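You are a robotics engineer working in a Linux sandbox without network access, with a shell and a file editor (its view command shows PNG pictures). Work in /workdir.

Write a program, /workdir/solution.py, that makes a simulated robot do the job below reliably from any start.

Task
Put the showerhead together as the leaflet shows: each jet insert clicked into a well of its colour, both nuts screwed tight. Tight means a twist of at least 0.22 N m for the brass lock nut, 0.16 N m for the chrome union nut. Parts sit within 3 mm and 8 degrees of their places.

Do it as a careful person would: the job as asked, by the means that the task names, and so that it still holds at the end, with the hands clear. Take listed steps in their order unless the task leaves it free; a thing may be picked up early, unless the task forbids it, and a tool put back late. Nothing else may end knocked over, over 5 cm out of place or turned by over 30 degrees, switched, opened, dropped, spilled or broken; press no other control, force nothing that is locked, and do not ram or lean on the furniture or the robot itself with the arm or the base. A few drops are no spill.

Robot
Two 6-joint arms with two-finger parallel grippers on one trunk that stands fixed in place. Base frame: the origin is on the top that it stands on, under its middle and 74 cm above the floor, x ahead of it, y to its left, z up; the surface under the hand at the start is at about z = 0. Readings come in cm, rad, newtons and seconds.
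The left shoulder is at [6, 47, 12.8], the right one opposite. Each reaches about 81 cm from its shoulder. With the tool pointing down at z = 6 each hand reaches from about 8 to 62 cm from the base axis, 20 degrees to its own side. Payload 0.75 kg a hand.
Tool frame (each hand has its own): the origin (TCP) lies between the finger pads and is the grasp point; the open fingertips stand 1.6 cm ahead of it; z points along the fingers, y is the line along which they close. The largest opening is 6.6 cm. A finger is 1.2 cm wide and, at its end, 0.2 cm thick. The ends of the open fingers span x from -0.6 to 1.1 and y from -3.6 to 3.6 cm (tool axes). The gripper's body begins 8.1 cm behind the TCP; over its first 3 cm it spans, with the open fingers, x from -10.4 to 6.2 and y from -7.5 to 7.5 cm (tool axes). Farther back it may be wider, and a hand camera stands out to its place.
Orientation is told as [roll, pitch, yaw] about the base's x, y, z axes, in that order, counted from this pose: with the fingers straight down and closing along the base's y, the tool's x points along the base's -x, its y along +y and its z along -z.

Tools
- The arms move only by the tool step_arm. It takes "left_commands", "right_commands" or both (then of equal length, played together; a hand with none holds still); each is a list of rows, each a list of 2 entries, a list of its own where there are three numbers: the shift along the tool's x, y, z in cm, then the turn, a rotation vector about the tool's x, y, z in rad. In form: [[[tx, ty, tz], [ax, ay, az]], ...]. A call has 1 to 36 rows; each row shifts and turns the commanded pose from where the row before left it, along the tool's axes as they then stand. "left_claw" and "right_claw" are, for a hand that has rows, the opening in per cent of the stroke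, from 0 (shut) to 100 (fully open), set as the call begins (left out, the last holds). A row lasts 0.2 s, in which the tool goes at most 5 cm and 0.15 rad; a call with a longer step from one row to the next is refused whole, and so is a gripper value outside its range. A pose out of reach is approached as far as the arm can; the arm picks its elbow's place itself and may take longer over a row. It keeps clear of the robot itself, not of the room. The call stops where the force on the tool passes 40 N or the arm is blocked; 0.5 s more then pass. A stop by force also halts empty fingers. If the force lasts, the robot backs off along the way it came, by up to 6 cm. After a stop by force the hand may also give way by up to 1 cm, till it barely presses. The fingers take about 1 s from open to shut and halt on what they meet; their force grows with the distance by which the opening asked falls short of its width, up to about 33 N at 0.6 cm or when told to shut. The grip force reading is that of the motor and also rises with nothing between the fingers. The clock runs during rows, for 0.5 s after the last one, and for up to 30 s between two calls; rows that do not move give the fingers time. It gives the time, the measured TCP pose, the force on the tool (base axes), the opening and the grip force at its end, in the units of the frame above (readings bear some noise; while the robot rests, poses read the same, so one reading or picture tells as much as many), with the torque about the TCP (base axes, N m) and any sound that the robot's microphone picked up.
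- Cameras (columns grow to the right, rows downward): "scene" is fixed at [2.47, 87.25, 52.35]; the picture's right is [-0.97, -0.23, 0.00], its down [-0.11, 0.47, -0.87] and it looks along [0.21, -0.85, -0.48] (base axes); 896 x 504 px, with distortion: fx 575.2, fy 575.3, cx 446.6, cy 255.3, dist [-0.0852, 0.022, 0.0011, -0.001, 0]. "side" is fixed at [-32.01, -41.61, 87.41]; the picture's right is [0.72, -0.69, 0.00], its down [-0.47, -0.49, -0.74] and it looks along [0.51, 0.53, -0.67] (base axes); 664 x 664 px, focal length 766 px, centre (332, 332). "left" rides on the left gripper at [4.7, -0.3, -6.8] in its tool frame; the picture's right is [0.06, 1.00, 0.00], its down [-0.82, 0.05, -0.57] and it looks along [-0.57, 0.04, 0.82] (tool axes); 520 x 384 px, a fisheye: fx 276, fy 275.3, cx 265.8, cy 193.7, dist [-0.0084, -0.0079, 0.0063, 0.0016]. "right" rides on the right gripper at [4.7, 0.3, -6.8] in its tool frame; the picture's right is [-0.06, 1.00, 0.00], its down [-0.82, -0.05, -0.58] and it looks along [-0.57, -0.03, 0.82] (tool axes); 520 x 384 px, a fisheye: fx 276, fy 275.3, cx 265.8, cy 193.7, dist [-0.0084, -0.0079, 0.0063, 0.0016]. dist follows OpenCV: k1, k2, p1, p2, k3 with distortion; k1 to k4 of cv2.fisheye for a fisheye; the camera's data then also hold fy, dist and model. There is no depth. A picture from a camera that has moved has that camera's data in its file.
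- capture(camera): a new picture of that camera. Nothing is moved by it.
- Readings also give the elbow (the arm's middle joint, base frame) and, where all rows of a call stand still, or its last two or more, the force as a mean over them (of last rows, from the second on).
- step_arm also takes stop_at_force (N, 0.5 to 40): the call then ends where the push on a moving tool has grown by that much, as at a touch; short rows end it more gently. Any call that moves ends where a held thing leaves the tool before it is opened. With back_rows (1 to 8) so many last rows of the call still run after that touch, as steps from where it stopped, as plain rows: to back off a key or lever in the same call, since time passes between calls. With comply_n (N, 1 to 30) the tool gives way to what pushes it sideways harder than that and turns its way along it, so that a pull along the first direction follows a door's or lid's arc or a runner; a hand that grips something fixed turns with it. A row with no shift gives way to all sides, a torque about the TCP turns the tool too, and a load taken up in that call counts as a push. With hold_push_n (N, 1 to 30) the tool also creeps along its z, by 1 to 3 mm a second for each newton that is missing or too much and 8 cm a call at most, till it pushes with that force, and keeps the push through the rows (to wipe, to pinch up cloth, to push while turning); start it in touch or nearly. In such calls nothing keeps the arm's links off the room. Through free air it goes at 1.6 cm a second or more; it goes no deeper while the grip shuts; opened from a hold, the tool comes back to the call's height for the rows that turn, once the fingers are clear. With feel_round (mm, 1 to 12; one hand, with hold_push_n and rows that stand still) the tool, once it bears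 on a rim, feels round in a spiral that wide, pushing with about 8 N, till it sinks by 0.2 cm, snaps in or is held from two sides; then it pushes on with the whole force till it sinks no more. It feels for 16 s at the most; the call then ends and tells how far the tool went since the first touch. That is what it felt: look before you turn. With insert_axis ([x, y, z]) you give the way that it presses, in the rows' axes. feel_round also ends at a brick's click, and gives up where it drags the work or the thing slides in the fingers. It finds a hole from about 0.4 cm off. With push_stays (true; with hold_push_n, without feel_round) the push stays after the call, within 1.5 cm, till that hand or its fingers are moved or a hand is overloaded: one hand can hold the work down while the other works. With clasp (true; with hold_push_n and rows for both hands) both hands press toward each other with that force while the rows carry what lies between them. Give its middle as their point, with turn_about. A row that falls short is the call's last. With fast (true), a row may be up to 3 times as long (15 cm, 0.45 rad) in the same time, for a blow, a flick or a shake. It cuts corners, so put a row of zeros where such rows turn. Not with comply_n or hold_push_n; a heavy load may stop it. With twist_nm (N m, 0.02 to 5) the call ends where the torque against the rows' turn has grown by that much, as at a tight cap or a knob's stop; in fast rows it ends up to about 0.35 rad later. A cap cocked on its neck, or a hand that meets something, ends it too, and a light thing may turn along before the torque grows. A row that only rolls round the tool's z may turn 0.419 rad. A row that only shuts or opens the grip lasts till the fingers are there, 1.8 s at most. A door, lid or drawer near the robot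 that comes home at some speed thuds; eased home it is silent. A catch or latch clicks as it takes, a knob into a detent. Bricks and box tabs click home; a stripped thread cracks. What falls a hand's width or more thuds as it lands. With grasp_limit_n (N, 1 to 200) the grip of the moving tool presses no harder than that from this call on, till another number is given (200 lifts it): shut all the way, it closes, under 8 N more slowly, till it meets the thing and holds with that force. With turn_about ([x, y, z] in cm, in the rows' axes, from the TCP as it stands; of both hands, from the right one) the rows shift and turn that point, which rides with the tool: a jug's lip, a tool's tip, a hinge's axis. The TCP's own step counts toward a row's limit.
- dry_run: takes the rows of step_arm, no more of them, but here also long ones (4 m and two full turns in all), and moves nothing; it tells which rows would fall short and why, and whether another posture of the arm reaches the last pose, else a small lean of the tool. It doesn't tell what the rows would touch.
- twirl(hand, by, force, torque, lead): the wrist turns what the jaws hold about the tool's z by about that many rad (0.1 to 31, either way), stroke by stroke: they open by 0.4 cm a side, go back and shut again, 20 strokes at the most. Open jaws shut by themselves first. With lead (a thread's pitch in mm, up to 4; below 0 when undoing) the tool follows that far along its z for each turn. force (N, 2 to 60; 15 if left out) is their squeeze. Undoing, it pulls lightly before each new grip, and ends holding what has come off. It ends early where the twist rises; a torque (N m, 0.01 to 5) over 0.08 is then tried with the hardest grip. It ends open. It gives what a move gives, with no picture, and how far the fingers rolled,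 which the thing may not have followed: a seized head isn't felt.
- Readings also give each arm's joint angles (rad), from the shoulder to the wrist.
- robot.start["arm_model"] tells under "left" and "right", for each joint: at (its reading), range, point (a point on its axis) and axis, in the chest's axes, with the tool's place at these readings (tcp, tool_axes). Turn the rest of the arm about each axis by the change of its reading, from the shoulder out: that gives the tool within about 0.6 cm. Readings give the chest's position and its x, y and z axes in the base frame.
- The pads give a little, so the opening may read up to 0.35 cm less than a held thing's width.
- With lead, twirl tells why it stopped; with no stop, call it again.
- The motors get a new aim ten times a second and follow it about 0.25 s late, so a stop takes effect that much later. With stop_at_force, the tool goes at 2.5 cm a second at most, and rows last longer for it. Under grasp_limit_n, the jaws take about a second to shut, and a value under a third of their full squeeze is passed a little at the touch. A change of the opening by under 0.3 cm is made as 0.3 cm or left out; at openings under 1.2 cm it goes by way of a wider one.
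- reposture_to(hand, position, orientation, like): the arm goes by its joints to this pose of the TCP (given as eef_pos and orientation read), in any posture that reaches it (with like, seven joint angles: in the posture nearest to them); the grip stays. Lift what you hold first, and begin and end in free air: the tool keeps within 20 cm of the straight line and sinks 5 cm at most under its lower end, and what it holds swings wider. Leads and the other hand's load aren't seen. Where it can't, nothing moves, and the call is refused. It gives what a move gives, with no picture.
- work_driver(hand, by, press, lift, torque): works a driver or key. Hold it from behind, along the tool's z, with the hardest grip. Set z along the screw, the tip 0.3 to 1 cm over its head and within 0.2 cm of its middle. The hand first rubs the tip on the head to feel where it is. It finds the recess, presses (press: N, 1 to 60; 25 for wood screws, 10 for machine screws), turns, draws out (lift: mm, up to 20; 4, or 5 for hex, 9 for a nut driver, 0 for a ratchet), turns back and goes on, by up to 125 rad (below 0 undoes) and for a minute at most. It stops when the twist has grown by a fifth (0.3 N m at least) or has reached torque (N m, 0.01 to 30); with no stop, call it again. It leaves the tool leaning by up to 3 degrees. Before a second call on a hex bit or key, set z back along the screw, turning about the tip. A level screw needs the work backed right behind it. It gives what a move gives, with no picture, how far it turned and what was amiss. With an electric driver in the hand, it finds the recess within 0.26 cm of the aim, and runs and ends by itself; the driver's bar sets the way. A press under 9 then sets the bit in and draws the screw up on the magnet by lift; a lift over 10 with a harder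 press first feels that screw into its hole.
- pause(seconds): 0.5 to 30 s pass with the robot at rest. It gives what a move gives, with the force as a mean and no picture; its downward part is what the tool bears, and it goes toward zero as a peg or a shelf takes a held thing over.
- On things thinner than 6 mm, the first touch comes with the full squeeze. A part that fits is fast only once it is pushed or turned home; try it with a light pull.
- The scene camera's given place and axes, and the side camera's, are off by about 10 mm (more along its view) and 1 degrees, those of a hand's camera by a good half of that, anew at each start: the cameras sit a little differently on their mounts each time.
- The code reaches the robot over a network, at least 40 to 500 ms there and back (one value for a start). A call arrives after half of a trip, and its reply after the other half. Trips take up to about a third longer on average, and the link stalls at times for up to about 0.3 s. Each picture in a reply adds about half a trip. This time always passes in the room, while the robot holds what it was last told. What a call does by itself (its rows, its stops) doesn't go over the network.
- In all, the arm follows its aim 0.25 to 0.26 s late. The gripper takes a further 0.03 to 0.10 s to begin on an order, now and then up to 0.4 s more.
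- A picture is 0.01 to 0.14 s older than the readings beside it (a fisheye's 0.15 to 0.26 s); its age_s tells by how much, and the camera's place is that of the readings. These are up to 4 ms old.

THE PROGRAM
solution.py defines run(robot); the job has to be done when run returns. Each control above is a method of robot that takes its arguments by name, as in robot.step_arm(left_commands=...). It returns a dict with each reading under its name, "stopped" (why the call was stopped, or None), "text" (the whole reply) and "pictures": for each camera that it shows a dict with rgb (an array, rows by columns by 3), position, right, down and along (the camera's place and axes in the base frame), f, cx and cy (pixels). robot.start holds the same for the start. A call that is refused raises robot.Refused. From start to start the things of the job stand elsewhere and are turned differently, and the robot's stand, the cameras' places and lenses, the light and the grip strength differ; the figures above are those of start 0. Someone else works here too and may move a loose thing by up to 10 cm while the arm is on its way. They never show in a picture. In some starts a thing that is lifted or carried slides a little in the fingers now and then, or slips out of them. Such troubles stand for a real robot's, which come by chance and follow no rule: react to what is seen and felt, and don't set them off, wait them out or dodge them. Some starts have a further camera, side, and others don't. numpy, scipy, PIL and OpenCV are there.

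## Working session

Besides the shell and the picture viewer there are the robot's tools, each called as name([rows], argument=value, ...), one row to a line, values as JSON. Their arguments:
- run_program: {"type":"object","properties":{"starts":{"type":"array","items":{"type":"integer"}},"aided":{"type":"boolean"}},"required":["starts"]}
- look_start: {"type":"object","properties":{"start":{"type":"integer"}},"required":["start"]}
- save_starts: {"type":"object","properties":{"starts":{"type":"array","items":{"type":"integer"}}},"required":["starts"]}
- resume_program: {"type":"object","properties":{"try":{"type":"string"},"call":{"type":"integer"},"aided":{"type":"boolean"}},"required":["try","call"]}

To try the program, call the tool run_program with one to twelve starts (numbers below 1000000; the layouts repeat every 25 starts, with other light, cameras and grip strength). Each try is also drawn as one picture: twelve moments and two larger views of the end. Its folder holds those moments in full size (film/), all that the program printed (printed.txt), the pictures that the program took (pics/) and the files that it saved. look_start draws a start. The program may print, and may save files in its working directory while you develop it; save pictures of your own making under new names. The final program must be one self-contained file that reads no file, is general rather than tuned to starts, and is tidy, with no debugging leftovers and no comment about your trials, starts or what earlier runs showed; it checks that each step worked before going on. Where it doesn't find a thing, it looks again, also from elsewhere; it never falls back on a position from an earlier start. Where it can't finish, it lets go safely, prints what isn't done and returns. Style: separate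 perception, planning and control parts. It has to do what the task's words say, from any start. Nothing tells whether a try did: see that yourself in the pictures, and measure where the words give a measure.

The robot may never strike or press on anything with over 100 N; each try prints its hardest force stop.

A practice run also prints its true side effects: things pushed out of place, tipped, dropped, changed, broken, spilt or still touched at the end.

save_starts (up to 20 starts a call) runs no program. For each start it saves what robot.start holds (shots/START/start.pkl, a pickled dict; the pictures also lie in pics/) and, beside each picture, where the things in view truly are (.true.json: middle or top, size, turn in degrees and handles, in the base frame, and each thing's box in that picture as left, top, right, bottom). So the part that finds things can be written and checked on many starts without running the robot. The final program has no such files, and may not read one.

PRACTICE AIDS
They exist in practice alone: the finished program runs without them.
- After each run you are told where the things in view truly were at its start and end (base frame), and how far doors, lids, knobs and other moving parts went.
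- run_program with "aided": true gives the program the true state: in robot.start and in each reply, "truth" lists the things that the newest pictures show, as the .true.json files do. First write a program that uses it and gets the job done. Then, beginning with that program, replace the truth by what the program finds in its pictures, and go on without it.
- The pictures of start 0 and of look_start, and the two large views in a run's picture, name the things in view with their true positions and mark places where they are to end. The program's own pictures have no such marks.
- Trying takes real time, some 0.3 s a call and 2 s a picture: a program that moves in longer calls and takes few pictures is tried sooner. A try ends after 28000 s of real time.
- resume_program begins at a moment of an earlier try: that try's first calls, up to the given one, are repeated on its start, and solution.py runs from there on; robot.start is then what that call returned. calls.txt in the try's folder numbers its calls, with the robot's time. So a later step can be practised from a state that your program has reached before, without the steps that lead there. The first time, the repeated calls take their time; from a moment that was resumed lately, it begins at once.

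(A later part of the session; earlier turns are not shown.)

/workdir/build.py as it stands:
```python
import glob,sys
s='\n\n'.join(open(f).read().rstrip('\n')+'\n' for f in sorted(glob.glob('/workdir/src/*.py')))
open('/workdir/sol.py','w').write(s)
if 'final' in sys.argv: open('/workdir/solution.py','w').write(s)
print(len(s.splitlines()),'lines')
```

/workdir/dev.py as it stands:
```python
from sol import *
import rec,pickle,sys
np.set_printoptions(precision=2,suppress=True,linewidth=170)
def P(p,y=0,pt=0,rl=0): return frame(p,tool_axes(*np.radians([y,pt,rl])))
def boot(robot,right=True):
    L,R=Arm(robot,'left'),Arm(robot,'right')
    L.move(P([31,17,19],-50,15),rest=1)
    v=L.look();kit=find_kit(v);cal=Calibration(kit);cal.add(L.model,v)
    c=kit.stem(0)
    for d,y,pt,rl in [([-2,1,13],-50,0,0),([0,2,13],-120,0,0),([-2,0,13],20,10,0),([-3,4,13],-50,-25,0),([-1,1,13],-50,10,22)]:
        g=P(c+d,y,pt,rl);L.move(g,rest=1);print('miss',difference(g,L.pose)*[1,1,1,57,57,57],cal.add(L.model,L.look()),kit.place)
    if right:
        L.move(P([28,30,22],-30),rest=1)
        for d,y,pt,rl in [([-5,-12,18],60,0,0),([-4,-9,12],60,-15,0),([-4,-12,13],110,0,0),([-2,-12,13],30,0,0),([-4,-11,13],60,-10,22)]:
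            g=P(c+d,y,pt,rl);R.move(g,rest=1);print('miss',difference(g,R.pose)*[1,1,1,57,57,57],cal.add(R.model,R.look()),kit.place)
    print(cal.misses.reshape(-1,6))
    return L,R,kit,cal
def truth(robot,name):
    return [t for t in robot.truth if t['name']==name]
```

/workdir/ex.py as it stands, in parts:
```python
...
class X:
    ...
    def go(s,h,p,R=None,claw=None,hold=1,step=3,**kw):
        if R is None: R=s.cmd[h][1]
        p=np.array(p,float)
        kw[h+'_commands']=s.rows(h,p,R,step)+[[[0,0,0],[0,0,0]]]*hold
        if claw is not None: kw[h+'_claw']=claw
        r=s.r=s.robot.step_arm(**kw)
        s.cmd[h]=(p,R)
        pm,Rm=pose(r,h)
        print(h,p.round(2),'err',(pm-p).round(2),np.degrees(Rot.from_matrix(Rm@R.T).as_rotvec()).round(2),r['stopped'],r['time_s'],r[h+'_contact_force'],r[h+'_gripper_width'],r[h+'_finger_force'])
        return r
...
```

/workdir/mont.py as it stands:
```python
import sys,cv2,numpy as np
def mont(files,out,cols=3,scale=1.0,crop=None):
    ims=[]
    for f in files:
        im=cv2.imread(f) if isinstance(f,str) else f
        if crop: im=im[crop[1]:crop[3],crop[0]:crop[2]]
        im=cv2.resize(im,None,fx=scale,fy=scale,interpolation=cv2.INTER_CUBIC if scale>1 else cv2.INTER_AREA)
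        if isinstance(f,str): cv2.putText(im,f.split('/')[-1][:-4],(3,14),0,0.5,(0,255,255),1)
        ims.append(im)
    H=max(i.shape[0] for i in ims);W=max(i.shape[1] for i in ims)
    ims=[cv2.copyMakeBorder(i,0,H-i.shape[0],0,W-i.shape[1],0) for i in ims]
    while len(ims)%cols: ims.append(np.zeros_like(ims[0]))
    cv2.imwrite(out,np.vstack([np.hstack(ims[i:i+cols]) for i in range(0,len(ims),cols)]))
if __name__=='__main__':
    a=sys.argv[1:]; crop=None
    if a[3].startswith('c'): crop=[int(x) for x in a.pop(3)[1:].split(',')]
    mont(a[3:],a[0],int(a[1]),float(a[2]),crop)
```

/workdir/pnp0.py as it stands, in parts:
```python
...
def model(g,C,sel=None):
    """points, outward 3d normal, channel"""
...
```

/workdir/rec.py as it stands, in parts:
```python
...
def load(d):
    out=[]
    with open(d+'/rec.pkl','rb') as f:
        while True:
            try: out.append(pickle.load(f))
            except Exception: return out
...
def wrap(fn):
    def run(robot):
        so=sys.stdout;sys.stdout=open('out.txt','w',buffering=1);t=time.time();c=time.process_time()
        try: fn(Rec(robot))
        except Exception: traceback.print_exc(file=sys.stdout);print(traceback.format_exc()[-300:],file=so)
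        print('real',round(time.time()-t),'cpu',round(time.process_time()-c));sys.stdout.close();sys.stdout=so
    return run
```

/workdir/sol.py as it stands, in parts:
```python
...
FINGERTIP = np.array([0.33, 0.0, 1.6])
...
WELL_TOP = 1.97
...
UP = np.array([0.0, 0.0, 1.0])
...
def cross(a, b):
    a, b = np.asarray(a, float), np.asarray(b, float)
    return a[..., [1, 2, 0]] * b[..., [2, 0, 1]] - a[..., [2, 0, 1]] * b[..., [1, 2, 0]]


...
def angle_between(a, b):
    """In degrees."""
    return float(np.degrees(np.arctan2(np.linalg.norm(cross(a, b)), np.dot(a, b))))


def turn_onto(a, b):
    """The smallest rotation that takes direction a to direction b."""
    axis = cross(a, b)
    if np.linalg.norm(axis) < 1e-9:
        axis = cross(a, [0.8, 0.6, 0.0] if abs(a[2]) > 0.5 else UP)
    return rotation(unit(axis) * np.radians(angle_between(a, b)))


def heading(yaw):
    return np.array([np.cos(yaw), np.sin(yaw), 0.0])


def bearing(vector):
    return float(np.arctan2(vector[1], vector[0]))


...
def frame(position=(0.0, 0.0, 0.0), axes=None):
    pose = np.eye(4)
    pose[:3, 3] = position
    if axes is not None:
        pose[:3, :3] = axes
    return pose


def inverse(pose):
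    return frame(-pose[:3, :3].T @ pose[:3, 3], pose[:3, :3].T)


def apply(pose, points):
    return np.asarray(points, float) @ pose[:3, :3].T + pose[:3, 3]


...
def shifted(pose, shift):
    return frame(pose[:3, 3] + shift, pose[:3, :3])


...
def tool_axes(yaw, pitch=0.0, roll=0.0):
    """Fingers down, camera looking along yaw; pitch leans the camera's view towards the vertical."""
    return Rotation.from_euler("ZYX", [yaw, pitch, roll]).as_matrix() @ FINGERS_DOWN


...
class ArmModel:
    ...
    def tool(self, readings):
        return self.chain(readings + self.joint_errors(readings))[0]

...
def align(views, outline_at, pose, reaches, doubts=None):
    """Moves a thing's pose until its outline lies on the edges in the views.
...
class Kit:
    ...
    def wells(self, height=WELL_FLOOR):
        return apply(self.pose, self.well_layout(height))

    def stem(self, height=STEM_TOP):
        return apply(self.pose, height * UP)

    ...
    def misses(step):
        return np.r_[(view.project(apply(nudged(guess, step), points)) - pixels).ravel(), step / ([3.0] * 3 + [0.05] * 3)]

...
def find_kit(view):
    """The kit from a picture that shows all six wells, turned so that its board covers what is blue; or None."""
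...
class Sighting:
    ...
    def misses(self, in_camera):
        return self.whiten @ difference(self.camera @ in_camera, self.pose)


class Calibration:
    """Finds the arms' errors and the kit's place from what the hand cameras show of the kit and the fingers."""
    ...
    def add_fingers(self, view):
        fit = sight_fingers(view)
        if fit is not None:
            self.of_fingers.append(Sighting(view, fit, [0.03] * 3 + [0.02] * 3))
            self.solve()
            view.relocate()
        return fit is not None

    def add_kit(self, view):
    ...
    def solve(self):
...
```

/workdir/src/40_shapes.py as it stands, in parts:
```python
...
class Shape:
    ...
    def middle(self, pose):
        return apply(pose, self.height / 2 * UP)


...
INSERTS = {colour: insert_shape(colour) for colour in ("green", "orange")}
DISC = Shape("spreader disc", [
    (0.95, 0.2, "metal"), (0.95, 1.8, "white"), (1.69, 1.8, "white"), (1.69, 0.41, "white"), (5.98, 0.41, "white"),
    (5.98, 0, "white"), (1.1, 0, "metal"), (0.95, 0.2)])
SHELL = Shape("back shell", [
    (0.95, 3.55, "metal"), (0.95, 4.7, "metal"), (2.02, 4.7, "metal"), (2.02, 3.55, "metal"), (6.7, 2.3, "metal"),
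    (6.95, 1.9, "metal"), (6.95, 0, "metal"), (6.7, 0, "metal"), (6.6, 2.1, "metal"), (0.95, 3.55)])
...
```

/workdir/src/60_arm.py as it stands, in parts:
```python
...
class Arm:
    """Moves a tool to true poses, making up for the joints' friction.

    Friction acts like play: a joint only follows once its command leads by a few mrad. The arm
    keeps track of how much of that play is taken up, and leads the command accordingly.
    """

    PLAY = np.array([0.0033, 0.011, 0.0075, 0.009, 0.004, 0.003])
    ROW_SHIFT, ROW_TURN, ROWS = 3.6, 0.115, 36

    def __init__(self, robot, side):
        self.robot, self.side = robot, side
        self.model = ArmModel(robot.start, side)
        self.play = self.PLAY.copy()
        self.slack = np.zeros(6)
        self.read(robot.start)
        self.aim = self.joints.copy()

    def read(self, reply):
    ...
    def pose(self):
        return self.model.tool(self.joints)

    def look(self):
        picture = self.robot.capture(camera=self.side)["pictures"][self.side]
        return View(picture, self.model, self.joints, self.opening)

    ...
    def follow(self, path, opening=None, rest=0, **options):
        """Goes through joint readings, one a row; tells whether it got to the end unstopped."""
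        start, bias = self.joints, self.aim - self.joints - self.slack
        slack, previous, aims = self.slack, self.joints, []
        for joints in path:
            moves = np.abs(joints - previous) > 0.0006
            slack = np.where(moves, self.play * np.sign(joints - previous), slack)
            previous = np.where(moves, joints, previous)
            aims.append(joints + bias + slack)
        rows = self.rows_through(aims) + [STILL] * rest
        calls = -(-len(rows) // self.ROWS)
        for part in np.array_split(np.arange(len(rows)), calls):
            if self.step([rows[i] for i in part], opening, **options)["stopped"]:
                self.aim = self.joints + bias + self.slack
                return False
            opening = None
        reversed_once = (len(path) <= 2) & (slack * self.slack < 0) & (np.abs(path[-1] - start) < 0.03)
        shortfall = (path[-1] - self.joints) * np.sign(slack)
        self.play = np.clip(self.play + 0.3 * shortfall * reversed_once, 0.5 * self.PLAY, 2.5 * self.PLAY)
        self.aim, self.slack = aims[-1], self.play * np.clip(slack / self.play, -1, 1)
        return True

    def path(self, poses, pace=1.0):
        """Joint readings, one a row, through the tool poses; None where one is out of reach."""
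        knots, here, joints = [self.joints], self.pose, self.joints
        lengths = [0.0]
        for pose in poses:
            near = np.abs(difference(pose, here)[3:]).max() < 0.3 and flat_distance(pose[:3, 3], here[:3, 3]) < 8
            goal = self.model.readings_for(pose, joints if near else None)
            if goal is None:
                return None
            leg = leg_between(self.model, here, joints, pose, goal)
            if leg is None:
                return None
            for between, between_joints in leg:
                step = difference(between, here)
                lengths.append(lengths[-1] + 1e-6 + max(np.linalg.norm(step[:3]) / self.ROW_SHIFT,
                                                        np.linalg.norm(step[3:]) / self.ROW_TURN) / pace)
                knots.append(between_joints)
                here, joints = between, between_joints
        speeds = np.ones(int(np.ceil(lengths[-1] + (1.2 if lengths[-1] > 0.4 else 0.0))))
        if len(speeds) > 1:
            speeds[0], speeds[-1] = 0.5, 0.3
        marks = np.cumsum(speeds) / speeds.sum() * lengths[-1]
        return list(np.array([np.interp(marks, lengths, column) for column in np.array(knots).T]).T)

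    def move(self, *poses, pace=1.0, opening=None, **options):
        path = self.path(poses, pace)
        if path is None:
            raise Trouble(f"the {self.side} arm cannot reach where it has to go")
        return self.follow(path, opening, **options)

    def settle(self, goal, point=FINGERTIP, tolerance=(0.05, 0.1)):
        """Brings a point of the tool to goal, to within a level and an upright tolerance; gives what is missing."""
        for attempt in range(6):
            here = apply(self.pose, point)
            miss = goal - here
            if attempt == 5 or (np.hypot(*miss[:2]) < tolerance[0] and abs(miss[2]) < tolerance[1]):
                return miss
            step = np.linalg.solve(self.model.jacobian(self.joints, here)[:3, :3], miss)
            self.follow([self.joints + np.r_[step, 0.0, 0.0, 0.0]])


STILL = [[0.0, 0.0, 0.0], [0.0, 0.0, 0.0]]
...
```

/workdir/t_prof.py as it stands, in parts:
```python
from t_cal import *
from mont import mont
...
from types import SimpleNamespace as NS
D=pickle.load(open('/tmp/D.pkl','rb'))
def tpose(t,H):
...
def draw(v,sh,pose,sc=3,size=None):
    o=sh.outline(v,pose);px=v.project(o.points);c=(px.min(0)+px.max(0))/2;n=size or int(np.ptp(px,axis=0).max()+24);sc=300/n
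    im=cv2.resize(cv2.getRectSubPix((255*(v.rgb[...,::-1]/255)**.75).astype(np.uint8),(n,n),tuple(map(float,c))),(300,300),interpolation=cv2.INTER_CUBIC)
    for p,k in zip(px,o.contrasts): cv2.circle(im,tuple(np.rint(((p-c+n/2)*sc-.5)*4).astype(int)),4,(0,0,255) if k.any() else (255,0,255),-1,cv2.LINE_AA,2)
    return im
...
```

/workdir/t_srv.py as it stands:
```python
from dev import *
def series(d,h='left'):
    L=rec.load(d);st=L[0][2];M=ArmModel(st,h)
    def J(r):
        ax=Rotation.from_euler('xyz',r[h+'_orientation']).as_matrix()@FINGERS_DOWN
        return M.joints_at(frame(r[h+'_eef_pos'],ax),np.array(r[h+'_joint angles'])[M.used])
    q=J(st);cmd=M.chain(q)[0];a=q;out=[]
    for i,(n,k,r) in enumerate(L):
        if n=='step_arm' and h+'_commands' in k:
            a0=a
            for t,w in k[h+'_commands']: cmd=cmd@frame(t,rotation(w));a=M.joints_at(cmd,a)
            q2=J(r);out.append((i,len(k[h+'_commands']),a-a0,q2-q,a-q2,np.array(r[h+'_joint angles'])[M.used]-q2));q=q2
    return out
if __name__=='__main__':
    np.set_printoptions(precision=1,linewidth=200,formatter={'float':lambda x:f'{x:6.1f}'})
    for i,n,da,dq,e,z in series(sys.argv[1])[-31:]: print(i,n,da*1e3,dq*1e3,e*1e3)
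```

run_program(starts=[5])

```text
start 5: the program ran to its end; ended at 67 s after 65 calls; force stops 0; side effects: none; picture: runs/009_start5/film.png
truly, at the start (base frame, cm): spreader disc middle [37.9, 36.8, 1.8], turned 120.0 degrees; back shell middle [39.2, -11.5, 3.3], turned -90.0 degrees; rubber washer middle [41.5, 22.5, 2.1], turned -90.0 degrees; red strainer middle [22.0, 28.6, 1.6], turned -79.0 degrees; brass swivel middle [30.0, 20.0, 3.1], turned -149.0 degrees; orange jet insert middle [15.6, -0.7, 1.0], turned 148.0 degrees; green jet insert middle [27.7, -0.7, 1.9], turned -78.0 degrees; orange jet insert middle [25.6, -12.7, 1.9], turned -6.0 degrees; green jet insert middle [22.9, -18.7, 1.9], turned -79.0 degrees; orange jet insert middle [29.0, -7.3, 1.9], turned 97.0 degrees; green jet insert middle [27.9, -20.6, 1.9], turned -126.0 degrees; brass lock nut middle [12.4, 23.1, 1.3], turned 118.0 degrees; chrome union nut middle [22.5, 48.4, 1.6], turned 131.0 degrees; orange t-shirt middle [35.6, 61.8, 3.2], its own corners (two of the hem, then the upper outer ends) [[36.0, 53.9, 0.1], [35.2, 61.1, 0.1], [45.4, 66.7, 0.1], [27.9, 56.3, 0.1]], the middle of its top edge [37.9, 70.2, 0.5], 20% lying open; showerhead leaflet middle [58.7, 19.8, 13.3], turned -89.0 degrees
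truly, at the end (base frame, cm): spreader disc middle [37.9, 36.8, 1.8], turned 120.0 degrees; back shell middle [39.2, -11.5, 3.3], turned -90.0 degrees; rubber washer middle [41.5, 22.5, 2.1], turned -90.0 degrees; red strainer middle [22.0, 28.6, 1.6], turned -79.0 degrees; brass swivel middle [30.0, 20.0, 3.1], turned -149.0 degrees; orange jet insert middle [15.6, -0.7, 1.0], turned 148.0 degrees; green jet insert middle [27.7, -0.7, 1.9], turned -78.0 degrees; orange jet insert middle [25.6, -12.7, 1.9], turned -6.0 degrees; green jet insert middle [22.9, -18.7, 1.9], turned -79.0 degrees; orange jet insert middle [29.0, -7.3, 1.9], turned 97.0 degrees; green jet insert middle [27.9, -20.6, 1.9], turned -126.0 degrees; brass lock nut middle [12.4, 23.1, 1.3], turned 118.0 degrees; chrome union nut middle [22.5, 48.4, 1.6], turned 131.0 degrees; face plate middle [33.1, 10.0, 4.6], turned -90.0 degrees; blue work board middle [33.0, 10.0, 1.1], turned -90.0 degrees; showerhead leaflet middle [58.7, 19.8, 13.3], turned -89.0 degrees
```

```bash
cd /workdir && python3 - <<'E'
from t_srv import *
np.set_printoptions(precision=1,linewidth=200,formatter={'float':lambda x:f'{x:5.1f}'})
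L=rec.load('runs/009_start5')
for i,n,da,dq,e,z in series('runs/009_start5'): print(i,da*1e3,dq*1e3,e*1e3,(np.array(L[i][2]['left_eef_pos'])-[34,10,13])*10)
E
```

```text
1 [982.3 723.5 -460.3  11.8 -275.5 109.6] [984.4 728.8 -453.4  -0.4 -271.1 111.2] [ -2.1  -5.3  -6.9  12.2  -4.5  -1.6] [ -1.4  -1.3   2.6]
2 [  0.0   0.0   0.0   0.0   0.0   0.0] [  0.0  -1.0   1.2  -0.1  -2.2   0.0] [ -2.1  -4.4  -8.1  12.3  -2.3  -1.6] [ -1.3  -1.4   2.7]
3 [  0.0   0.0   0.0   0.0   0.0   0.0] [ -0.0   0.4  -1.0  -0.0   0.6  -0.0] [ -2.1  -4.8  -7.0  12.3  -2.9  -1.5] [ -1.2  -1.5   2.8]
4 [  0.0   0.0   0.0   0.0   0.0   0.0] [ -0.0   0.5  -0.8  -0.0   0.3  -0.0] [ -2.1  -5.3  -6.3  12.3  -3.1  -1.5] [ -1.1  -1.6   2.8]
5 [  0.0   0.0   0.0   0.0   0.0   0.0] [ -0.0   0.4  -1.0  -0.0   0.6  -0.0] [ -2.0  -5.7  -5.2  12.3  -3.7  -1.5] [ -1.0  -1.7   2.9]
6 [  0.0  -0.1   0.1   0.0  -0.0   0.0] [  0.8  -0.3   0.2  -0.0  -0.8   0.8] [ -2.8  -5.5  -5.3  12.3  -2.9  -2.2] [ -1.2  -2.0   3.0]
7 [  0.0  -0.1   0.1   0.0  -0.0   0.0] [  0.1   0.2  -0.7   0.0   0.5   0.1] [ -2.9  -5.8  -4.5  12.3  -3.4  -2.3] [ -1.2  -2.1   3.1]
8 [  0.0  -0.1   0.1   0.0  -0.0   0.0] [ -0.2   0.2  -0.3  -0.0   0.1  -0.2] [ -2.7  -6.0  -4.0  12.3  -3.6  -2.2] [ -1.1  -2.1   3.1]
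9 [  0.0  -0.1   0.1   0.0  -0.0   0.0] [ -0.0   0.5  -0.8  -0.0   0.3  -0.0] [ -2.7  -6.6  -3.1  12.3  -3.9  -2.1] [ -1.0  -2.2   3.1]
10 [  0.0  -0.1   0.1   0.0  -0.0   0.0] [ -0.0   0.4  -1.0  -0.0   0.6  -0.0] [ -2.6  -7.1  -2.0  12.3  -4.6  -2.1] [ -0.9  -2.3   3.2]
11 [  0.0  -0.1   0.1   0.0  -0.0   0.0] [  0.1   0.3  -0.5   0.0   0.2   0.1] [ -2.7  -7.5  -1.4  12.3  -4.8  -2.2] [ -0.9  -2.4   3.2]
12 [ -1.1  -0.1   0.2  -0.0  -0.1  -1.1] [  0.0  -0.9   1.4  -0.1  -2.5   0.0] [ -3.8  -6.7  -2.7  12.4  -2.3  -3.3] [ -0.8  -2.5   3.2]
13 [ -1.1  -0.1   0.2  -0.0  -0.1  -1.1] [ -0.0  -0.0   0.0   0.0  -0.0   0.0] [ -4.9  -6.7  -2.6  12.4  -2.4  -4.4] [ -0.8  -2.5   3.2]
14 [ -1.1  -0.1   0.2  -0.0  -0.1  -1.1] [ -0.2   0.3  -0.1  -0.0  -0.2  -0.2] [ -5.8  -7.1  -2.3  12.4  -2.3  -5.3] [ -0.7  -2.5   3.1]
15 [ -1.1  -0.1   0.2  -0.0  -0.1  -1.1] [ -3.2   0.5   0.2   1.0  -0.8  -2.4] [ -3.7  -7.7  -2.4  11.4  -1.5  -4.0] [  0.4  -1.8   2.8]
16 [ -1.1  -0.1   0.2  -0.0  -0.1  -1.1] [  0.0   0.0   0.0   0.0   0.0   0.0] [ -4.7  -7.8  -2.2  11.4  -1.6  -5.1] [  0.4  -1.8   2.8]
17 [ -1.1  -0.1   0.1  -0.0  -0.1  -1.1] [ -2.2   0.4  -1.3  -0.0   0.9  -2.2] [ -3.6  -8.3  -0.8  11.5  -2.5  -4.0] [  1.3  -1.3   3.0]
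18 [ -1.1  -0.1   0.1  -0.0  -0.1  -1.1] [ -2.3  -0.2   0.7  -0.0  -0.5  -2.3] [ -2.4  -8.1  -1.3  11.5  -2.1  -2.8] [  2.1  -0.6   2.9]
19 [ -1.1  -0.1   0.1  -0.0  -0.1  -1.1] [ -0.3   0.4  -0.7  -0.0   0.2  -0.3] [ -3.2  -8.6  -0.5  11.5  -2.4  -3.5] [  2.3  -0.6   2.9]
20 [ -1.1  -0.1   0.1  -0.0  -0.1  -1.1] [  0.0   0.0   0.0   0.0   0.0   0.0] [ -4.2  -8.7  -0.4  11.5  -2.5  -4.6] [  2.3  -0.6   2.9]
21 [ -1.1  -0.1   0.1  -0.0  -0.0  -1.1] [ -0.2   0.2  -0.3   0.0   0.1  -0.2] [ -5.1  -9.0   0.1  11.5  -2.6  -5.5] [  2.4  -0.6   2.9]
22 [  1.1   0.1  -0.1   0.0   0.0   1.1] [  0.0  -0.1  -0.2   0.0   0.3  -0.0] [ -4.1  -8.9   0.2  11.5  -2.9  -4.4] [  2.4  -0.6   3.0]
23 [  1.1   0.1  -0.1   0.0   0.1   1.1] [ -0.2   0.2  -0.3  -0.0   0.1  -0.2] [ -2.8  -9.0   0.4  11.5  -3.0  -3.2] [  2.5  -0.6   3.0]
24 [  1.1   0.1  -0.1   0.0   0.1   1.1] [  0.1   0.3  -0.4   0.0   0.2   0.1] [ -1.9  -9.2   0.7  11.5  -3.1  -2.2] [  2.5  -0.7   3.0]
25 [  1.1   0.1  -0.1   0.0   0.1   1.1] [ -0.2   0.2  -0.3  -0.0   0.1  -0.2] [ -0.6  -9.3   0.9  11.5  -3.2  -1.0] [  2.6  -0.7   3.0]
26 [  1.1   0.1  -0.1   0.0   0.1   1.1] [  0.0  -0.1  -0.2   0.0   0.3  -0.0] [  0.4  -9.2   1.0  11.5  -3.4   0.1] [  2.6  -0.7   3.1]
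27 [  1.1   0.1  -0.2   0.0   0.1   1.1] [ -0.0   0.1   0.2  -0.0  -0.3   0.0] [  1.5  -9.2   0.6  11.5  -3.1   1.2] [  2.6  -0.7   3.0]
28 [  1.1   0.1  -0.2   0.0   0.1   1.1] [  0.1   0.3  -0.4   0.0   0.2   0.1] [  2.5  -9.4   0.9  11.5  -3.2   2.1] [  2.6  -0.8   3.0]
29 [  1.1   0.1  -0.2   0.0   0.1   1.1] [  0.8  -0.1   0.1   0.0  -0.0   0.8] [  2.8  -9.2   0.7  11.5  -3.1   2.4] [  2.3  -1.0   3.0]
30 [  1.1   0.1  -0.2   0.0   0.1   1.1] [  0.6  -0.4   0.6   0.0  -0.2   0.6] [  3.2  -8.7  -0.1  11.5  -2.8   2.9] [  2.0  -1.1   3.0]
31 [  1.1   0.1  -0.2   0.0   0.1   1.1] [  3.5   0.4  -1.4   0.0   0.9   3.5] [  0.8  -9.1   1.1  11.4  -3.7   0.5] [  0.8  -2.2   3.2]
32 [  0.0   0.5   2.5   0.0  -3.1  -0.0] [ -0.0   0.5  -0.8   0.0   0.3  -0.0] [  0.9  -9.0   4.4  11.5  -7.0   0.5] [  0.9  -2.3   3.2]
33 [  0.0   0.6   2.5   0.0  -3.1  -0.0] [  0.1  -0.1   0.2  -0.1  -2.1   0.1] [  0.8  -8.3   6.7  11.6  -8.0   0.4] [  1.1  -2.6   3.2]
34 [  0.0   0.6   2.5   0.0  -3.0  -0.0] [  0.0   0.4  -0.3  -0.1  -2.1   1.1] [  0.8  -8.2   9.5  11.7  -9.0  -0.7] [  1.4  -3.0   3.1]
35 [  0.0   0.6   2.5   0.0  -3.0  -0.0] [  0.5  -0.3   0.7  -1.2  -3.4   0.7] [  0.3  -7.3  11.2  12.8  -8.6  -1.4] [  1.7  -3.4   3.0]
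36 [  0.0   0.6   2.4   0.0  -3.0  -0.0] [  0.0  -0.2   2.3  -0.0  -2.1   0.0] [  0.3  -6.6  11.4  12.8  -9.5  -1.4] [  1.6  -3.3   2.4]
37 [  0.0   0.6   2.4   0.0  -3.0  -0.0] [  0.3   0.3   8.0  -0.0  -8.3   0.3] [  0.0  -6.3   5.8  12.9  -4.3  -1.7] [  1.3  -3.1  -0.1]
38 [  0.0   0.6   2.4   0.0  -3.0  -0.0] [ -0.3  -0.2   4.7  -0.1  -6.5  -0.3] [  0.3  -5.5   3.6  13.0  -0.8  -1.5] [  1.5  -3.1  -1.4]
39 [  0.0   0.6   2.4   0.0  -3.0  -0.0] [  0.2  -0.1   0.8  -0.0  -0.7   0.2] [  0.2  -4.8   5.2  13.0  -3.1  -1.7] [  1.4  -3.1  -1.6]
40 [  0.0   0.6   2.4   0.0  -3.0  -0.0] [  0.2   0.4   0.7  -0.1  -3.1  -0.8] [ -0.0  -4.5   6.8  13.1  -3.0  -0.9] [  1.6  -3.5  -2.0]
41 [  0.0   0.6   2.4   0.0  -3.0  -0.0] [  0.1   0.9   1.7  -0.0  -2.5   0.1] [ -0.1  -4.7   7.5  13.1  -3.5  -1.1] [  1.6  -3.6  -2.9]
42 [  0.0   0.7   2.4   0.0  -3.0  -0.0] [ -0.0   0.1   0.5  -0.0  -0.6   0.0] [ -0.1  -4.2   9.4  13.1  -5.9  -1.1] [  1.6  -3.6  -3.1]
43 [  0.0   0.7   2.3   0.0  -3.0  -0.0] [ -0.6   2.4   0.3  -0.0  -2.7  -0.6] [  0.5  -5.9  11.4  13.1  -6.2  -0.5] [  2.1  -3.8  -4.3]
44 [ -0.0  -0.7  -2.3  -0.0   3.0   0.0] [ -0.0   0.1   0.5  -0.0  -0.6   0.0] [  0.5  -6.7   8.6  13.1  -2.6  -0.5] [  2.1  -3.8  -4.5]
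45 [ -0.0  -0.7  -2.4  -0.0   3.0   0.0] [ -0.5   1.1  -1.4   1.2   4.2  -0.8] [  1.0  -8.5   7.6  11.9  -3.8   0.2] [  1.8  -3.4  -4.6]
46 [ -0.0  -0.6  -2.4  -0.0   3.0   0.0] [ -0.0   0.1   0.2  -0.0  -0.3   0.0] [  1.0  -9.2   5.0  11.9  -0.5   0.3] [  1.8  -3.4  -4.7]
47 [ -0.0  -0.6  -2.4  -0.0   3.0   0.0] [  0.7  -1.8   2.9  -0.8   2.0   0.8] [  0.3  -8.0  -0.2  12.7   0.5  -0.6] [  1.0  -2.6  -4.7]
48 [ -0.0  -0.6  -2.4  -0.0   3.0   0.0] [  0.4   0.7  -1.1   1.2   4.4   0.2] [ -0.2  -9.4  -1.5  11.5  -0.8  -0.8] [  0.3  -2.4  -4.7]
49 [ -0.0  -0.6  -2.4  -0.0   3.0   0.0] [  0.9   0.4  -2.0  -1.8   4.7   1.2] [ -1.1 -10.4  -1.9  13.3  -2.5  -2.0] [  0.0  -2.1  -4.3]
50 [ -0.0  -0.6  -2.4  -0.0   3.0   0.0] [ -0.3   0.3  -0.8   0.1   2.5  -0.3] [ -0.9 -11.3  -3.5  13.2  -1.9  -1.7] [ -0.1  -1.8  -4.2]
51 [ -0.0  -0.6  -2.4  -0.0   3.0   0.0] [ -0.0   0.4  -1.3   0.0   0.9  -0.0] [ -0.8 -12.3  -4.7  13.2   0.2  -1.6] [  0.0  -1.9  -4.0]
52 [ -0.0  -0.6  -2.5  -0.0   3.0   0.0] [ -0.0  -1.4   0.3   0.1   2.2  -0.0] [ -0.8 -11.4  -7.4  13.1   1.1  -1.5] [ -0.3  -1.5  -3.4]
53 [ -0.0  -0.6  -2.5  -0.0   3.0   0.0] [ -0.2   1.1  -5.2  -0.1   3.1  -0.2] [ -0.7 -13.1  -4.7  13.2   1.1  -1.3] [  0.2  -2.0  -2.4]
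54 [ -0.0  -0.6  -2.5  -0.0   3.1   0.0] [ -0.1   0.5  -2.5   0.2   5.0  -0.2] [ -0.6 -14.2  -4.7  13.0  -0.8  -1.2] [  0.0  -1.7  -1.9]
55 [ -0.0  -0.6  -2.5  -0.0   3.1   0.0] [  0.4  -0.6   0.3   0.1   2.3   0.4] [ -1.0 -14.2  -7.5  12.9  -0.1  -1.6] [ -0.5  -1.4  -1.7]
56 [ -0.0  -0.5  -2.5  -0.0   3.1   0.0] [ -0.2   0.5  -2.4   0.2   5.9  -0.3] [ -0.8 -15.2  -7.7  12.7  -2.9  -1.3] [ -0.8  -0.9  -1.2]
57 [ -0.0  -0.5  -2.5  -0.0   3.1   0.0] [ -0.2   0.3  -4.9  -0.1   2.6  -0.2] [ -0.7 -16.0  -5.3  12.8  -2.4  -1.1] [ -0.3  -1.4   0.1]
58 [  0.4  12.5  47.9   0.1 -60.5  -0.2] [ -0.2  -0.8  31.9   0.7 -54.2  -0.2] [ -0.1  -2.7  10.7  12.1  -8.7  -1.1] [  1.3  -3.6  -9.0]
59 [ -0.4 -12.6 -47.9  -0.1  60.4   0.2] [  0.7   0.7 -31.4  -0.7  53.8   0.6] [ -1.1 -15.9  -5.8  12.8  -2.0  -1.6] [ -0.5  -1.5   0.0]
60 [  0.4  12.6  47.9   0.1 -60.4  -0.2] [ -0.5   0.7  31.2   1.9 -53.1  -0.7] [ -0.2  -4.1  10.9  11.0  -9.4  -1.1] [  1.0  -3.7  -9.6]
61 [ -0.4 -12.6 -47.9  -0.1  60.4   0.2] [ -0.1  -0.6 -28.7   0.3  52.3  -0.2] [ -0.5 -16.0  -8.3  10.7  -1.3  -0.7] [ -0.9  -1.2  -0.8]
62 [  0.4  12.6  47.9   0.1 -60.4  -0.2] [ -0.0   1.7  27.3  -0.3 -52.0   0.1] [ -0.1  -5.1  12.2  11.0  -9.7  -1.0] [  1.2  -3.9  -9.7]
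63 [ -0.4 -12.6 -47.9  -0.1  60.4   0.2] [ -0.3  -0.9 -31.3   0.2  53.2   0.5] [ -0.2 -16.8  -4.3  10.8  -2.5  -1.3] [ -0.3  -1.7   0.0]
64 [  0.4  12.6  47.9   0.1 -60.4  -0.2] [  0.4  -0.1  37.0  -0.1 -55.9  -0.5] [ -0.2  -4.2   6.6  10.9  -7.0  -1.0] [  0.6  -3.2 -10.9]
65 [ -0.4 -12.6 -47.9  -0.1  60.4   0.2] [ -0.2  -1.3 -36.1  -0.1  54.5  -0.3] [ -0.4 -15.5  -5.1  10.9  -1.1  -0.6] [ -0.3  -1.8   0.4]
```

```bash
cd /workdir
python3 - <<'E'
s=open('/workdir/src/60_arm.py').read()
a=s.index("        reversed_once");b=s.index("        return True")
s=s[:a]+"        self.aim, self.slack = aims[-1], slack\n"+s[b:]
s=s.replace("self.play * np.sign","self.PLAY * np.sign").replace("        self.play = self.PLAY.copy()\n","").replace("start, bias = self.joints, self.aim - self.joints - self.slack","bias = self.aim - self.joints - self.slack")
s=s.replace("PLAY = np.array([0.0033, 0.011, 0.0075, 0.009, 0.004, 0.003])","PLAY = np.array([0.003, 0.009, 0.007, 0.004, 0.0033, 0.002])")
s=s.replace("""            aims.append(joints + bias + slack)
""","""            aims.append(joints + bias + slack)
        if len(aims) > 1:
            aims.insert(0, (self.aim + aims[0]) / 2)
""")
s=s.replace("""        speeds = np.ones(int(np.ceil(lengths[-1] + (1.2 if lengths[-1] > 0.4 else 0.0))))
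        if len(speeds) > 1:
            speeds[0], speeds[-1] = 0.5, 0.3
""","""        speeds = np.r_[np.ones(int(lengths[-1]) + 1), 0.4, 0.1]
""")
a=s.index("    def settle");b=s.index("STILL = ")
s=s[:a]+'''    def settle(self, goal, point=FINGERTIP, tolerance=(0.06, 0.15)):
        """Brings a point of the tool to goal, to within a level and an upright tolerance; gives what is missing."""
        for attempt in range(8):
            here = apply(self.pose, point)
            miss = goal - here
            if attempt == 7 or (np.hypot(*miss[:2]) < tolerance[0] and abs(miss[2]) < tolerance[1]):
                return miss
            outward = heading(bearing(here - self.model.shoulder))
            axes = np.array([cross(UP, outward), UP, outward])
            errors, jacobian = axes @ miss, axes @ self.model.jacobian(self.joints, here)[:3]
            wanted = np.abs(errors) > [0.55 * tolerance[0], 0.8 * tolerance[1], 0.55 * tolerance[0]]
            wanted[2] |= wanted[1]
            joints = np.array([0, 1, 4 if abs(errors[2]) < 0.3 else 2])[wanted]
            step = np.zeros(6)
            step[joints] = np.linalg.solve(jacobian[wanted][:, joints], errors[wanted])
            self.follow([self.joints + share * step for share in (0.4, 0.75, 0.9)])


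'''+s[b:]
open('/workdir/src/60_arm.py','w').write(s)
s=open('/workdir/dev.py').read()
s=s.replace("v=L.look();kit=find_kit(v);cal=Calibration(kit);cal.add(L.model,v)","v=L.look();cal=Calibration();cal.add_fingers(v);cal.add_kit(v);kit=cal.kit")
s=s.replace("cal.add(L.model,L.look())","cal.add_kit(L.look())").replace("cal.add(R.model,R.look())","cal.add_kit(v:=R.look()),len(cal.of_fingers)<2 and cal.add_fingers(v)")
s=s.replace("    print(cal.misses.reshape(-1,6))\n","    print(np.sqrt((cal.misses.reshape(-1,6)**2).mean(1)))\n")
open('/workdir/dev.py','w').write(s)
E
python3 build.py
cat > ex2.py <<'E'
from dev import *
from t_prof import draw
from mont import mont
IMS=[]
def snap(v,sh,pose,tag):
    try: im=draw(v,sh,pose)
    except Exception: im=cv2.resize(v.rgb[...,::-1].astype(np.uint8),(300,300))
    cv2.putText(im,tag,(3,14),0,.5,(0,255,255));IMS.append(im);cv2.imwrite(f'im{len(IMS):02d}.png',im)
def say(a,tag):
    r=a.reply;extra=[l for l in r['text'].split('\n') if not l.startswith(('left_','right_','chest','time_s','left joints','right joints'))]
    print(f'  [{a.robot.n}] {tag}: tip',apply(a.pose,FINGERTIP),'F',a.force,'T',r[a.side+'_torque'],'open',a.opening,'grip',r[a.side+'_finger_force'],r['stopped'],extra)
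def tr(a,sh,near):
    T=[t for t in a.robot.truth if t['name']==sh.name]
    if not T: return None
    t=min(T,key=lambda t:np.linalg.norm(np.array(t['centre'])-near));return t['centre'],t['tilt'],t['yaw']
def yawfor(a,p): return bearing(p-a.model.shoulder)
def over(p,yaw,point): 
    R=tool_axes(yaw);return frame(p-R@point,R)
def cruise(a,goal,z=13,**k):
    h=a.pose;ps=[]
    if h[2,3]<z-.5: ps.append(shifted(h,(z-h[2,3])*UP))
    if goal[2,3]<z-.5: ps.append(shifted(goal,(z-goal[2,3])*UP))
    a.move(*ps,goal,rest=1,**k)
def pick(a,sh,foot,gz,w,force,x=.25,yaw=None):
    foot=np.array(foot,float);yaw=yawfor(a,foot) if yaw is None else yaw;pt=np.array([x,0,1.6])
    cruise(a,over(foot+(sh.height+1.5)*UP,yaw,pt),opening=min(w+1.6,6.6));v=a.look()
    f=max((align([v],sh.outline,frame(foot+[dx,dy,0]),(10,7,4,3,2),lambda q:np.r_[q[:2,2]/.01,(q[2,3]-foot[2])/.15]) for dx in(-.4,0,.4) for dy in(-.4,0,.4)),key=lambda f:f.share)
    print(sh.name,'seen',sh.middle(f.pose),round(f.share,2),tr(a,sh,foot));foot=f.pose[:3,3]
    g=over(foot+(gz+.5)*UP,yaw,pt);a.move(g,pace=.4);n=a.robot.n;print('  settle',a.settle(foot+(gz+.5)*UP,pt,(.08,.2)),a.robot.n-n)
    a.move(shifted(g,-.5*UP),pace=.1);n=a.robot.n;print('  settle',a.settle(foot+gz*UP,pt,(.12,.12)),a.robot.n-n);say(a,'down')
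    held=inverse(a.pose)@f.pose
    a.step([STILL]*7,0,grasp_limit_n=force);say(a,'shut')
    a.move(shifted(a.pose,4*UP),pace=.4,rest=1);say(a,'lifted')
    return inhand(a,sh,held)
def inhand(a,sh,held):
    v=a.look();h0=held
    def db(q):
        l=inverse(v.tool)@q;m=sh.middle(l)-sh.middle(h0)
        return np.r_[m[0]/.2,sh.middle(l)[1]/.05,m[2]/.2,l[1,2]/.02,(l[0,2]-h0[0,2])/.15]
    f=align([v],sh.outline,v.tool@held,(8,5,3,2,2),db);new=inverse(v.tool)@f.pose
    print('  in hand',held[:3,3],np.degrees(held[:2,2]),'->',new[:3,3],np.degrees(new[:2,2]),round(f.share,2),sh.middle(f.pose),tr(a,sh,f.pose[:3,3]));snap(v,sh,f.pose,'held')
    return new
def goal_for(held,foot,yaw):
    R=tool_axes(yaw);R=turn_onto(R@held[:3,2],UP)@R;return frame(foot-R@held[:3,3],R)
def bring(a,sh,held,foot,yaw=None,z=15):
    yaw=yawfor(a,foot) if yaw is None else yaw
    cruise(a,goal_for(held,foot+1.2*UP,yaw),z);held=inhand(a,sh,held)
    a.move(goal_for(held,foot+.3*UP,yaw),pace=.1);n=a.robot.n;print('  settle',a.settle(foot+.3*UP,held[:3,3]),a.robot.n-n);say(a,'above')
    v=a.look();print('  truth',sh.middle(a.pose@held),tr(a,sh,foot));return held
def down(a,held,d,tag='down',pace=.06,**k):
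    a.move(shifted(a.pose,-d*UP),pace=pace,rest=3,**k);say(a,tag);print('    foot',(a.pose@held)[:3,3])
def leave(a,sh,held,w,up=4):
    p=a.pose@held;a.step([STILL]*4,min(w+1.,6.6));say(a,'open');a.move(shifted(a.pose,up*UP),pace=.4,rest=1);v=a.look()
    f=align([v],sh.outline,p,(8,5,3,2),lambda q:q[:2,2]/.1);print('  left at',f.pose[:3,3],round(angle_between(f.pose[:3,2],UP),1),round(f.share,2),tr(a,sh,p[:3,3]));snap(v,sh,f.pose,'left');return f.pose
def foot_of(robot,sh,k=0):
    T=[t for t in robot.start['truth'] if t['name']==sh.name];t=min(T,key=lambda t:np.linalg.norm(np.array(t['centre'][:2])-k));return np.r_[t['centre'][:2],t['foot_top_z'][0]]
def save(*o): pickle.dump(o,open('state.pkl','wb'))
E
cat > solution.py <<'E'
import sys; sys.path.insert(0,'/workdir')
from ex2 import *
def main(robot):
    L,R,kit,cal=boot(robot)
    held=pick(R,SHELL,foot_of(robot,SHELL),3.8,4.0,30)
    spot=np.array([36,-1.5+0,0.9]);spot=np.array([25.5,-8.,.9])
    cruise(R,goal_for(held,np.array([39,-11.5,1.6]),yawfor(R,spot)),8);down(R,held,1.0,'shell');leave(R,SHELL,held,4)
    cruise(R,P([30,-32,22],30))
    for k,(col,near) in enumerate((('orange',[21,11]),('orange',[16,4]),('green',[27,0]))):
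        sh=INSERTS[col];held=pick(L,sh,foot_of(robot,sh,near),.85,2.4,200)
        i=[j for j in range(6) if kit.colours[j]==col][k%2];w=kit.wells(WELL_TOP)[i];print('well',i,w,kit.wells()[i]-kit.stem(0))
        a=bearing(w-kit.stem());y=yawfor(L,w);y=min((a,a+np.pi,a-np.pi,a-2*np.pi),key=lambda t:abs(t-y))
        held=bring(L,sh,held,w,y,14)
        if k==0:
            for j in range(6): down(L,held,.3)
        elif k==1:
            down(L,held,.6)
            for n in (5,12,20,28): L.step([STILL]*8,hold_push_n=n);say(L,f'push {n}');print('    foot',(L.pose@held)[:3,3])
        else:
            L.settle(w+[.2,0,.2],held[:3,3]);down(L,held,.4)
            L.step([STILL]*8,hold_push_n=25,feel_round=4);say(L,f'feel');print('    foot',(L.pose@held)[:3,3])
        leave(L,sh,held,2.4)
    held=pick(L,DISC,foot_of(robot,DISC),.7,3.4,200);held=bring(L,DISC,held,kit.stem(),z=17)
    down(L,held,1.5,pace=.15)
    for j in range(3): down(L,held,1.3,pace=.15,stop_at_force=12)
    down(L,held,1.,pace=.15,stop_at_force=12)
    leave(L,DISC,held,3.4,7)
    cruise(L,P([28,30,22],-30))
run=rec.wrap(main)
E
sed -i "s#^D=pickle.load(open('/tmp/D.pkl','rb'))##; s#^  ims=\[\]#  ims=[];D=pickle.load(open('/tmp/D.pkl','rb'))#; s#^from t_cal import \*#from dev import *#" t_prof.py
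```

```text
862 lines
```

run_program(starts=[10], aided=true)

```text
start 10: the program ran to its end; ended at 290 s after 164 calls; force stops 0; side effects: none; picture: runs/010_start10/film.png
truly, at the start (base frame, cm): spreader disc middle [37.4, 38.0, 1.8], turned 29.0 degrees; back shell middle [39.2, -11.5, 3.3], turned -90.0 degrees; rubber washer middle [41.5, 22.5, 2.1], turned -90.0 degrees; red strainer middle [15.8, 20.3, 0.7], turned -73.0 degrees; brass swivel middle [27.8, 49.5, 2.2], turned 126.0 degrees; orange jet insert middle [15.5, -8.4, 1.0], turned -170.0 degrees; green jet insert middle [27.4, -0.4, 1.9], turned -176.0 degrees; orange jet insert middle [15.9, 4.3, 1.0], turned -137.0 degrees; green jet insert middle [24.6, -16.2, 1.9], turned 8.0 degrees; orange jet insert middle [21.1, 11.0, 1.9], turned 89.0 degrees; green jet insert middle [29.4, -17.0, 1.9], turned 160.0 degrees; brass lock nut middle [8.3, 29.2, 1.3], turned -99.0 degrees; chrome union nut middle [9.7, 21.1, 1.6], turned -125.0 degrees; orange t-shirt middle [35.6, 61.8, 3.2], its own corners (two of the hem, then the upper outer ends) [[36.0, 53.9, 0.1], [35.2, 61.1, 0.1], [45.4, 66.7, 0.1], [27.9, 56.3, 0.1]], the middle of its top edge [37.9, 70.2, 0.5], 20% lying open
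truly, at the end (base frame, cm): spreader disc middle [34.2, 9.8, 4.3], turned -8.0 degrees; back shell middle [39.3, -11.5, 3.3], turned -74.0 degrees; rubber washer middle [41.5, 22.5, 2.1], turned -90.0 degrees; red strainer middle [15.8, 20.3, 0.7], turned -73.0 degrees; brass swivel middle [27.8, 49.5, 2.2], turned 126.0 degrees; orange jet insert middle [15.5, -8.4, 1.0], turned -170.0 degrees; green jet insert middle [38.5, 9.8, 2.5], turned -110.0 degrees; orange jet insert middle [30.0, 9.8, 2.4], turned -58.0 degrees; green jet insert middle [24.6, -16.2, 1.9], turned 8.0 degrees; orange jet insert middle [36.5, 13.5, 2.5], turned 39.0 degrees; green jet insert middle [29.4, -17.0, 1.9], turned 160.0 degrees; brass lock nut middle [8.3, 29.2, 1.3], turned -99.0 degrees; chrome union nut middle [9.7, 21.1, 1.6], turned -125.0 degrees; face plate middle [33.2, 9.8, 4.6], turned -91.0 degrees; blue work board middle [33.0, 10.0, 1.1], turned -90.0 degrees; orange t-shirt middle [35.6, 61.8, 3.2], its own corners (two of the hem, then the upper outer ends) [[36.0, 53.9, 0.1], [35.2, 61.1, 0.1], [45.4, 66.7, 0.1], [27.9, 56.3, 0.1]], the middle of its top edge [37.9, 70.2, 0.5], 20% lying open
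```

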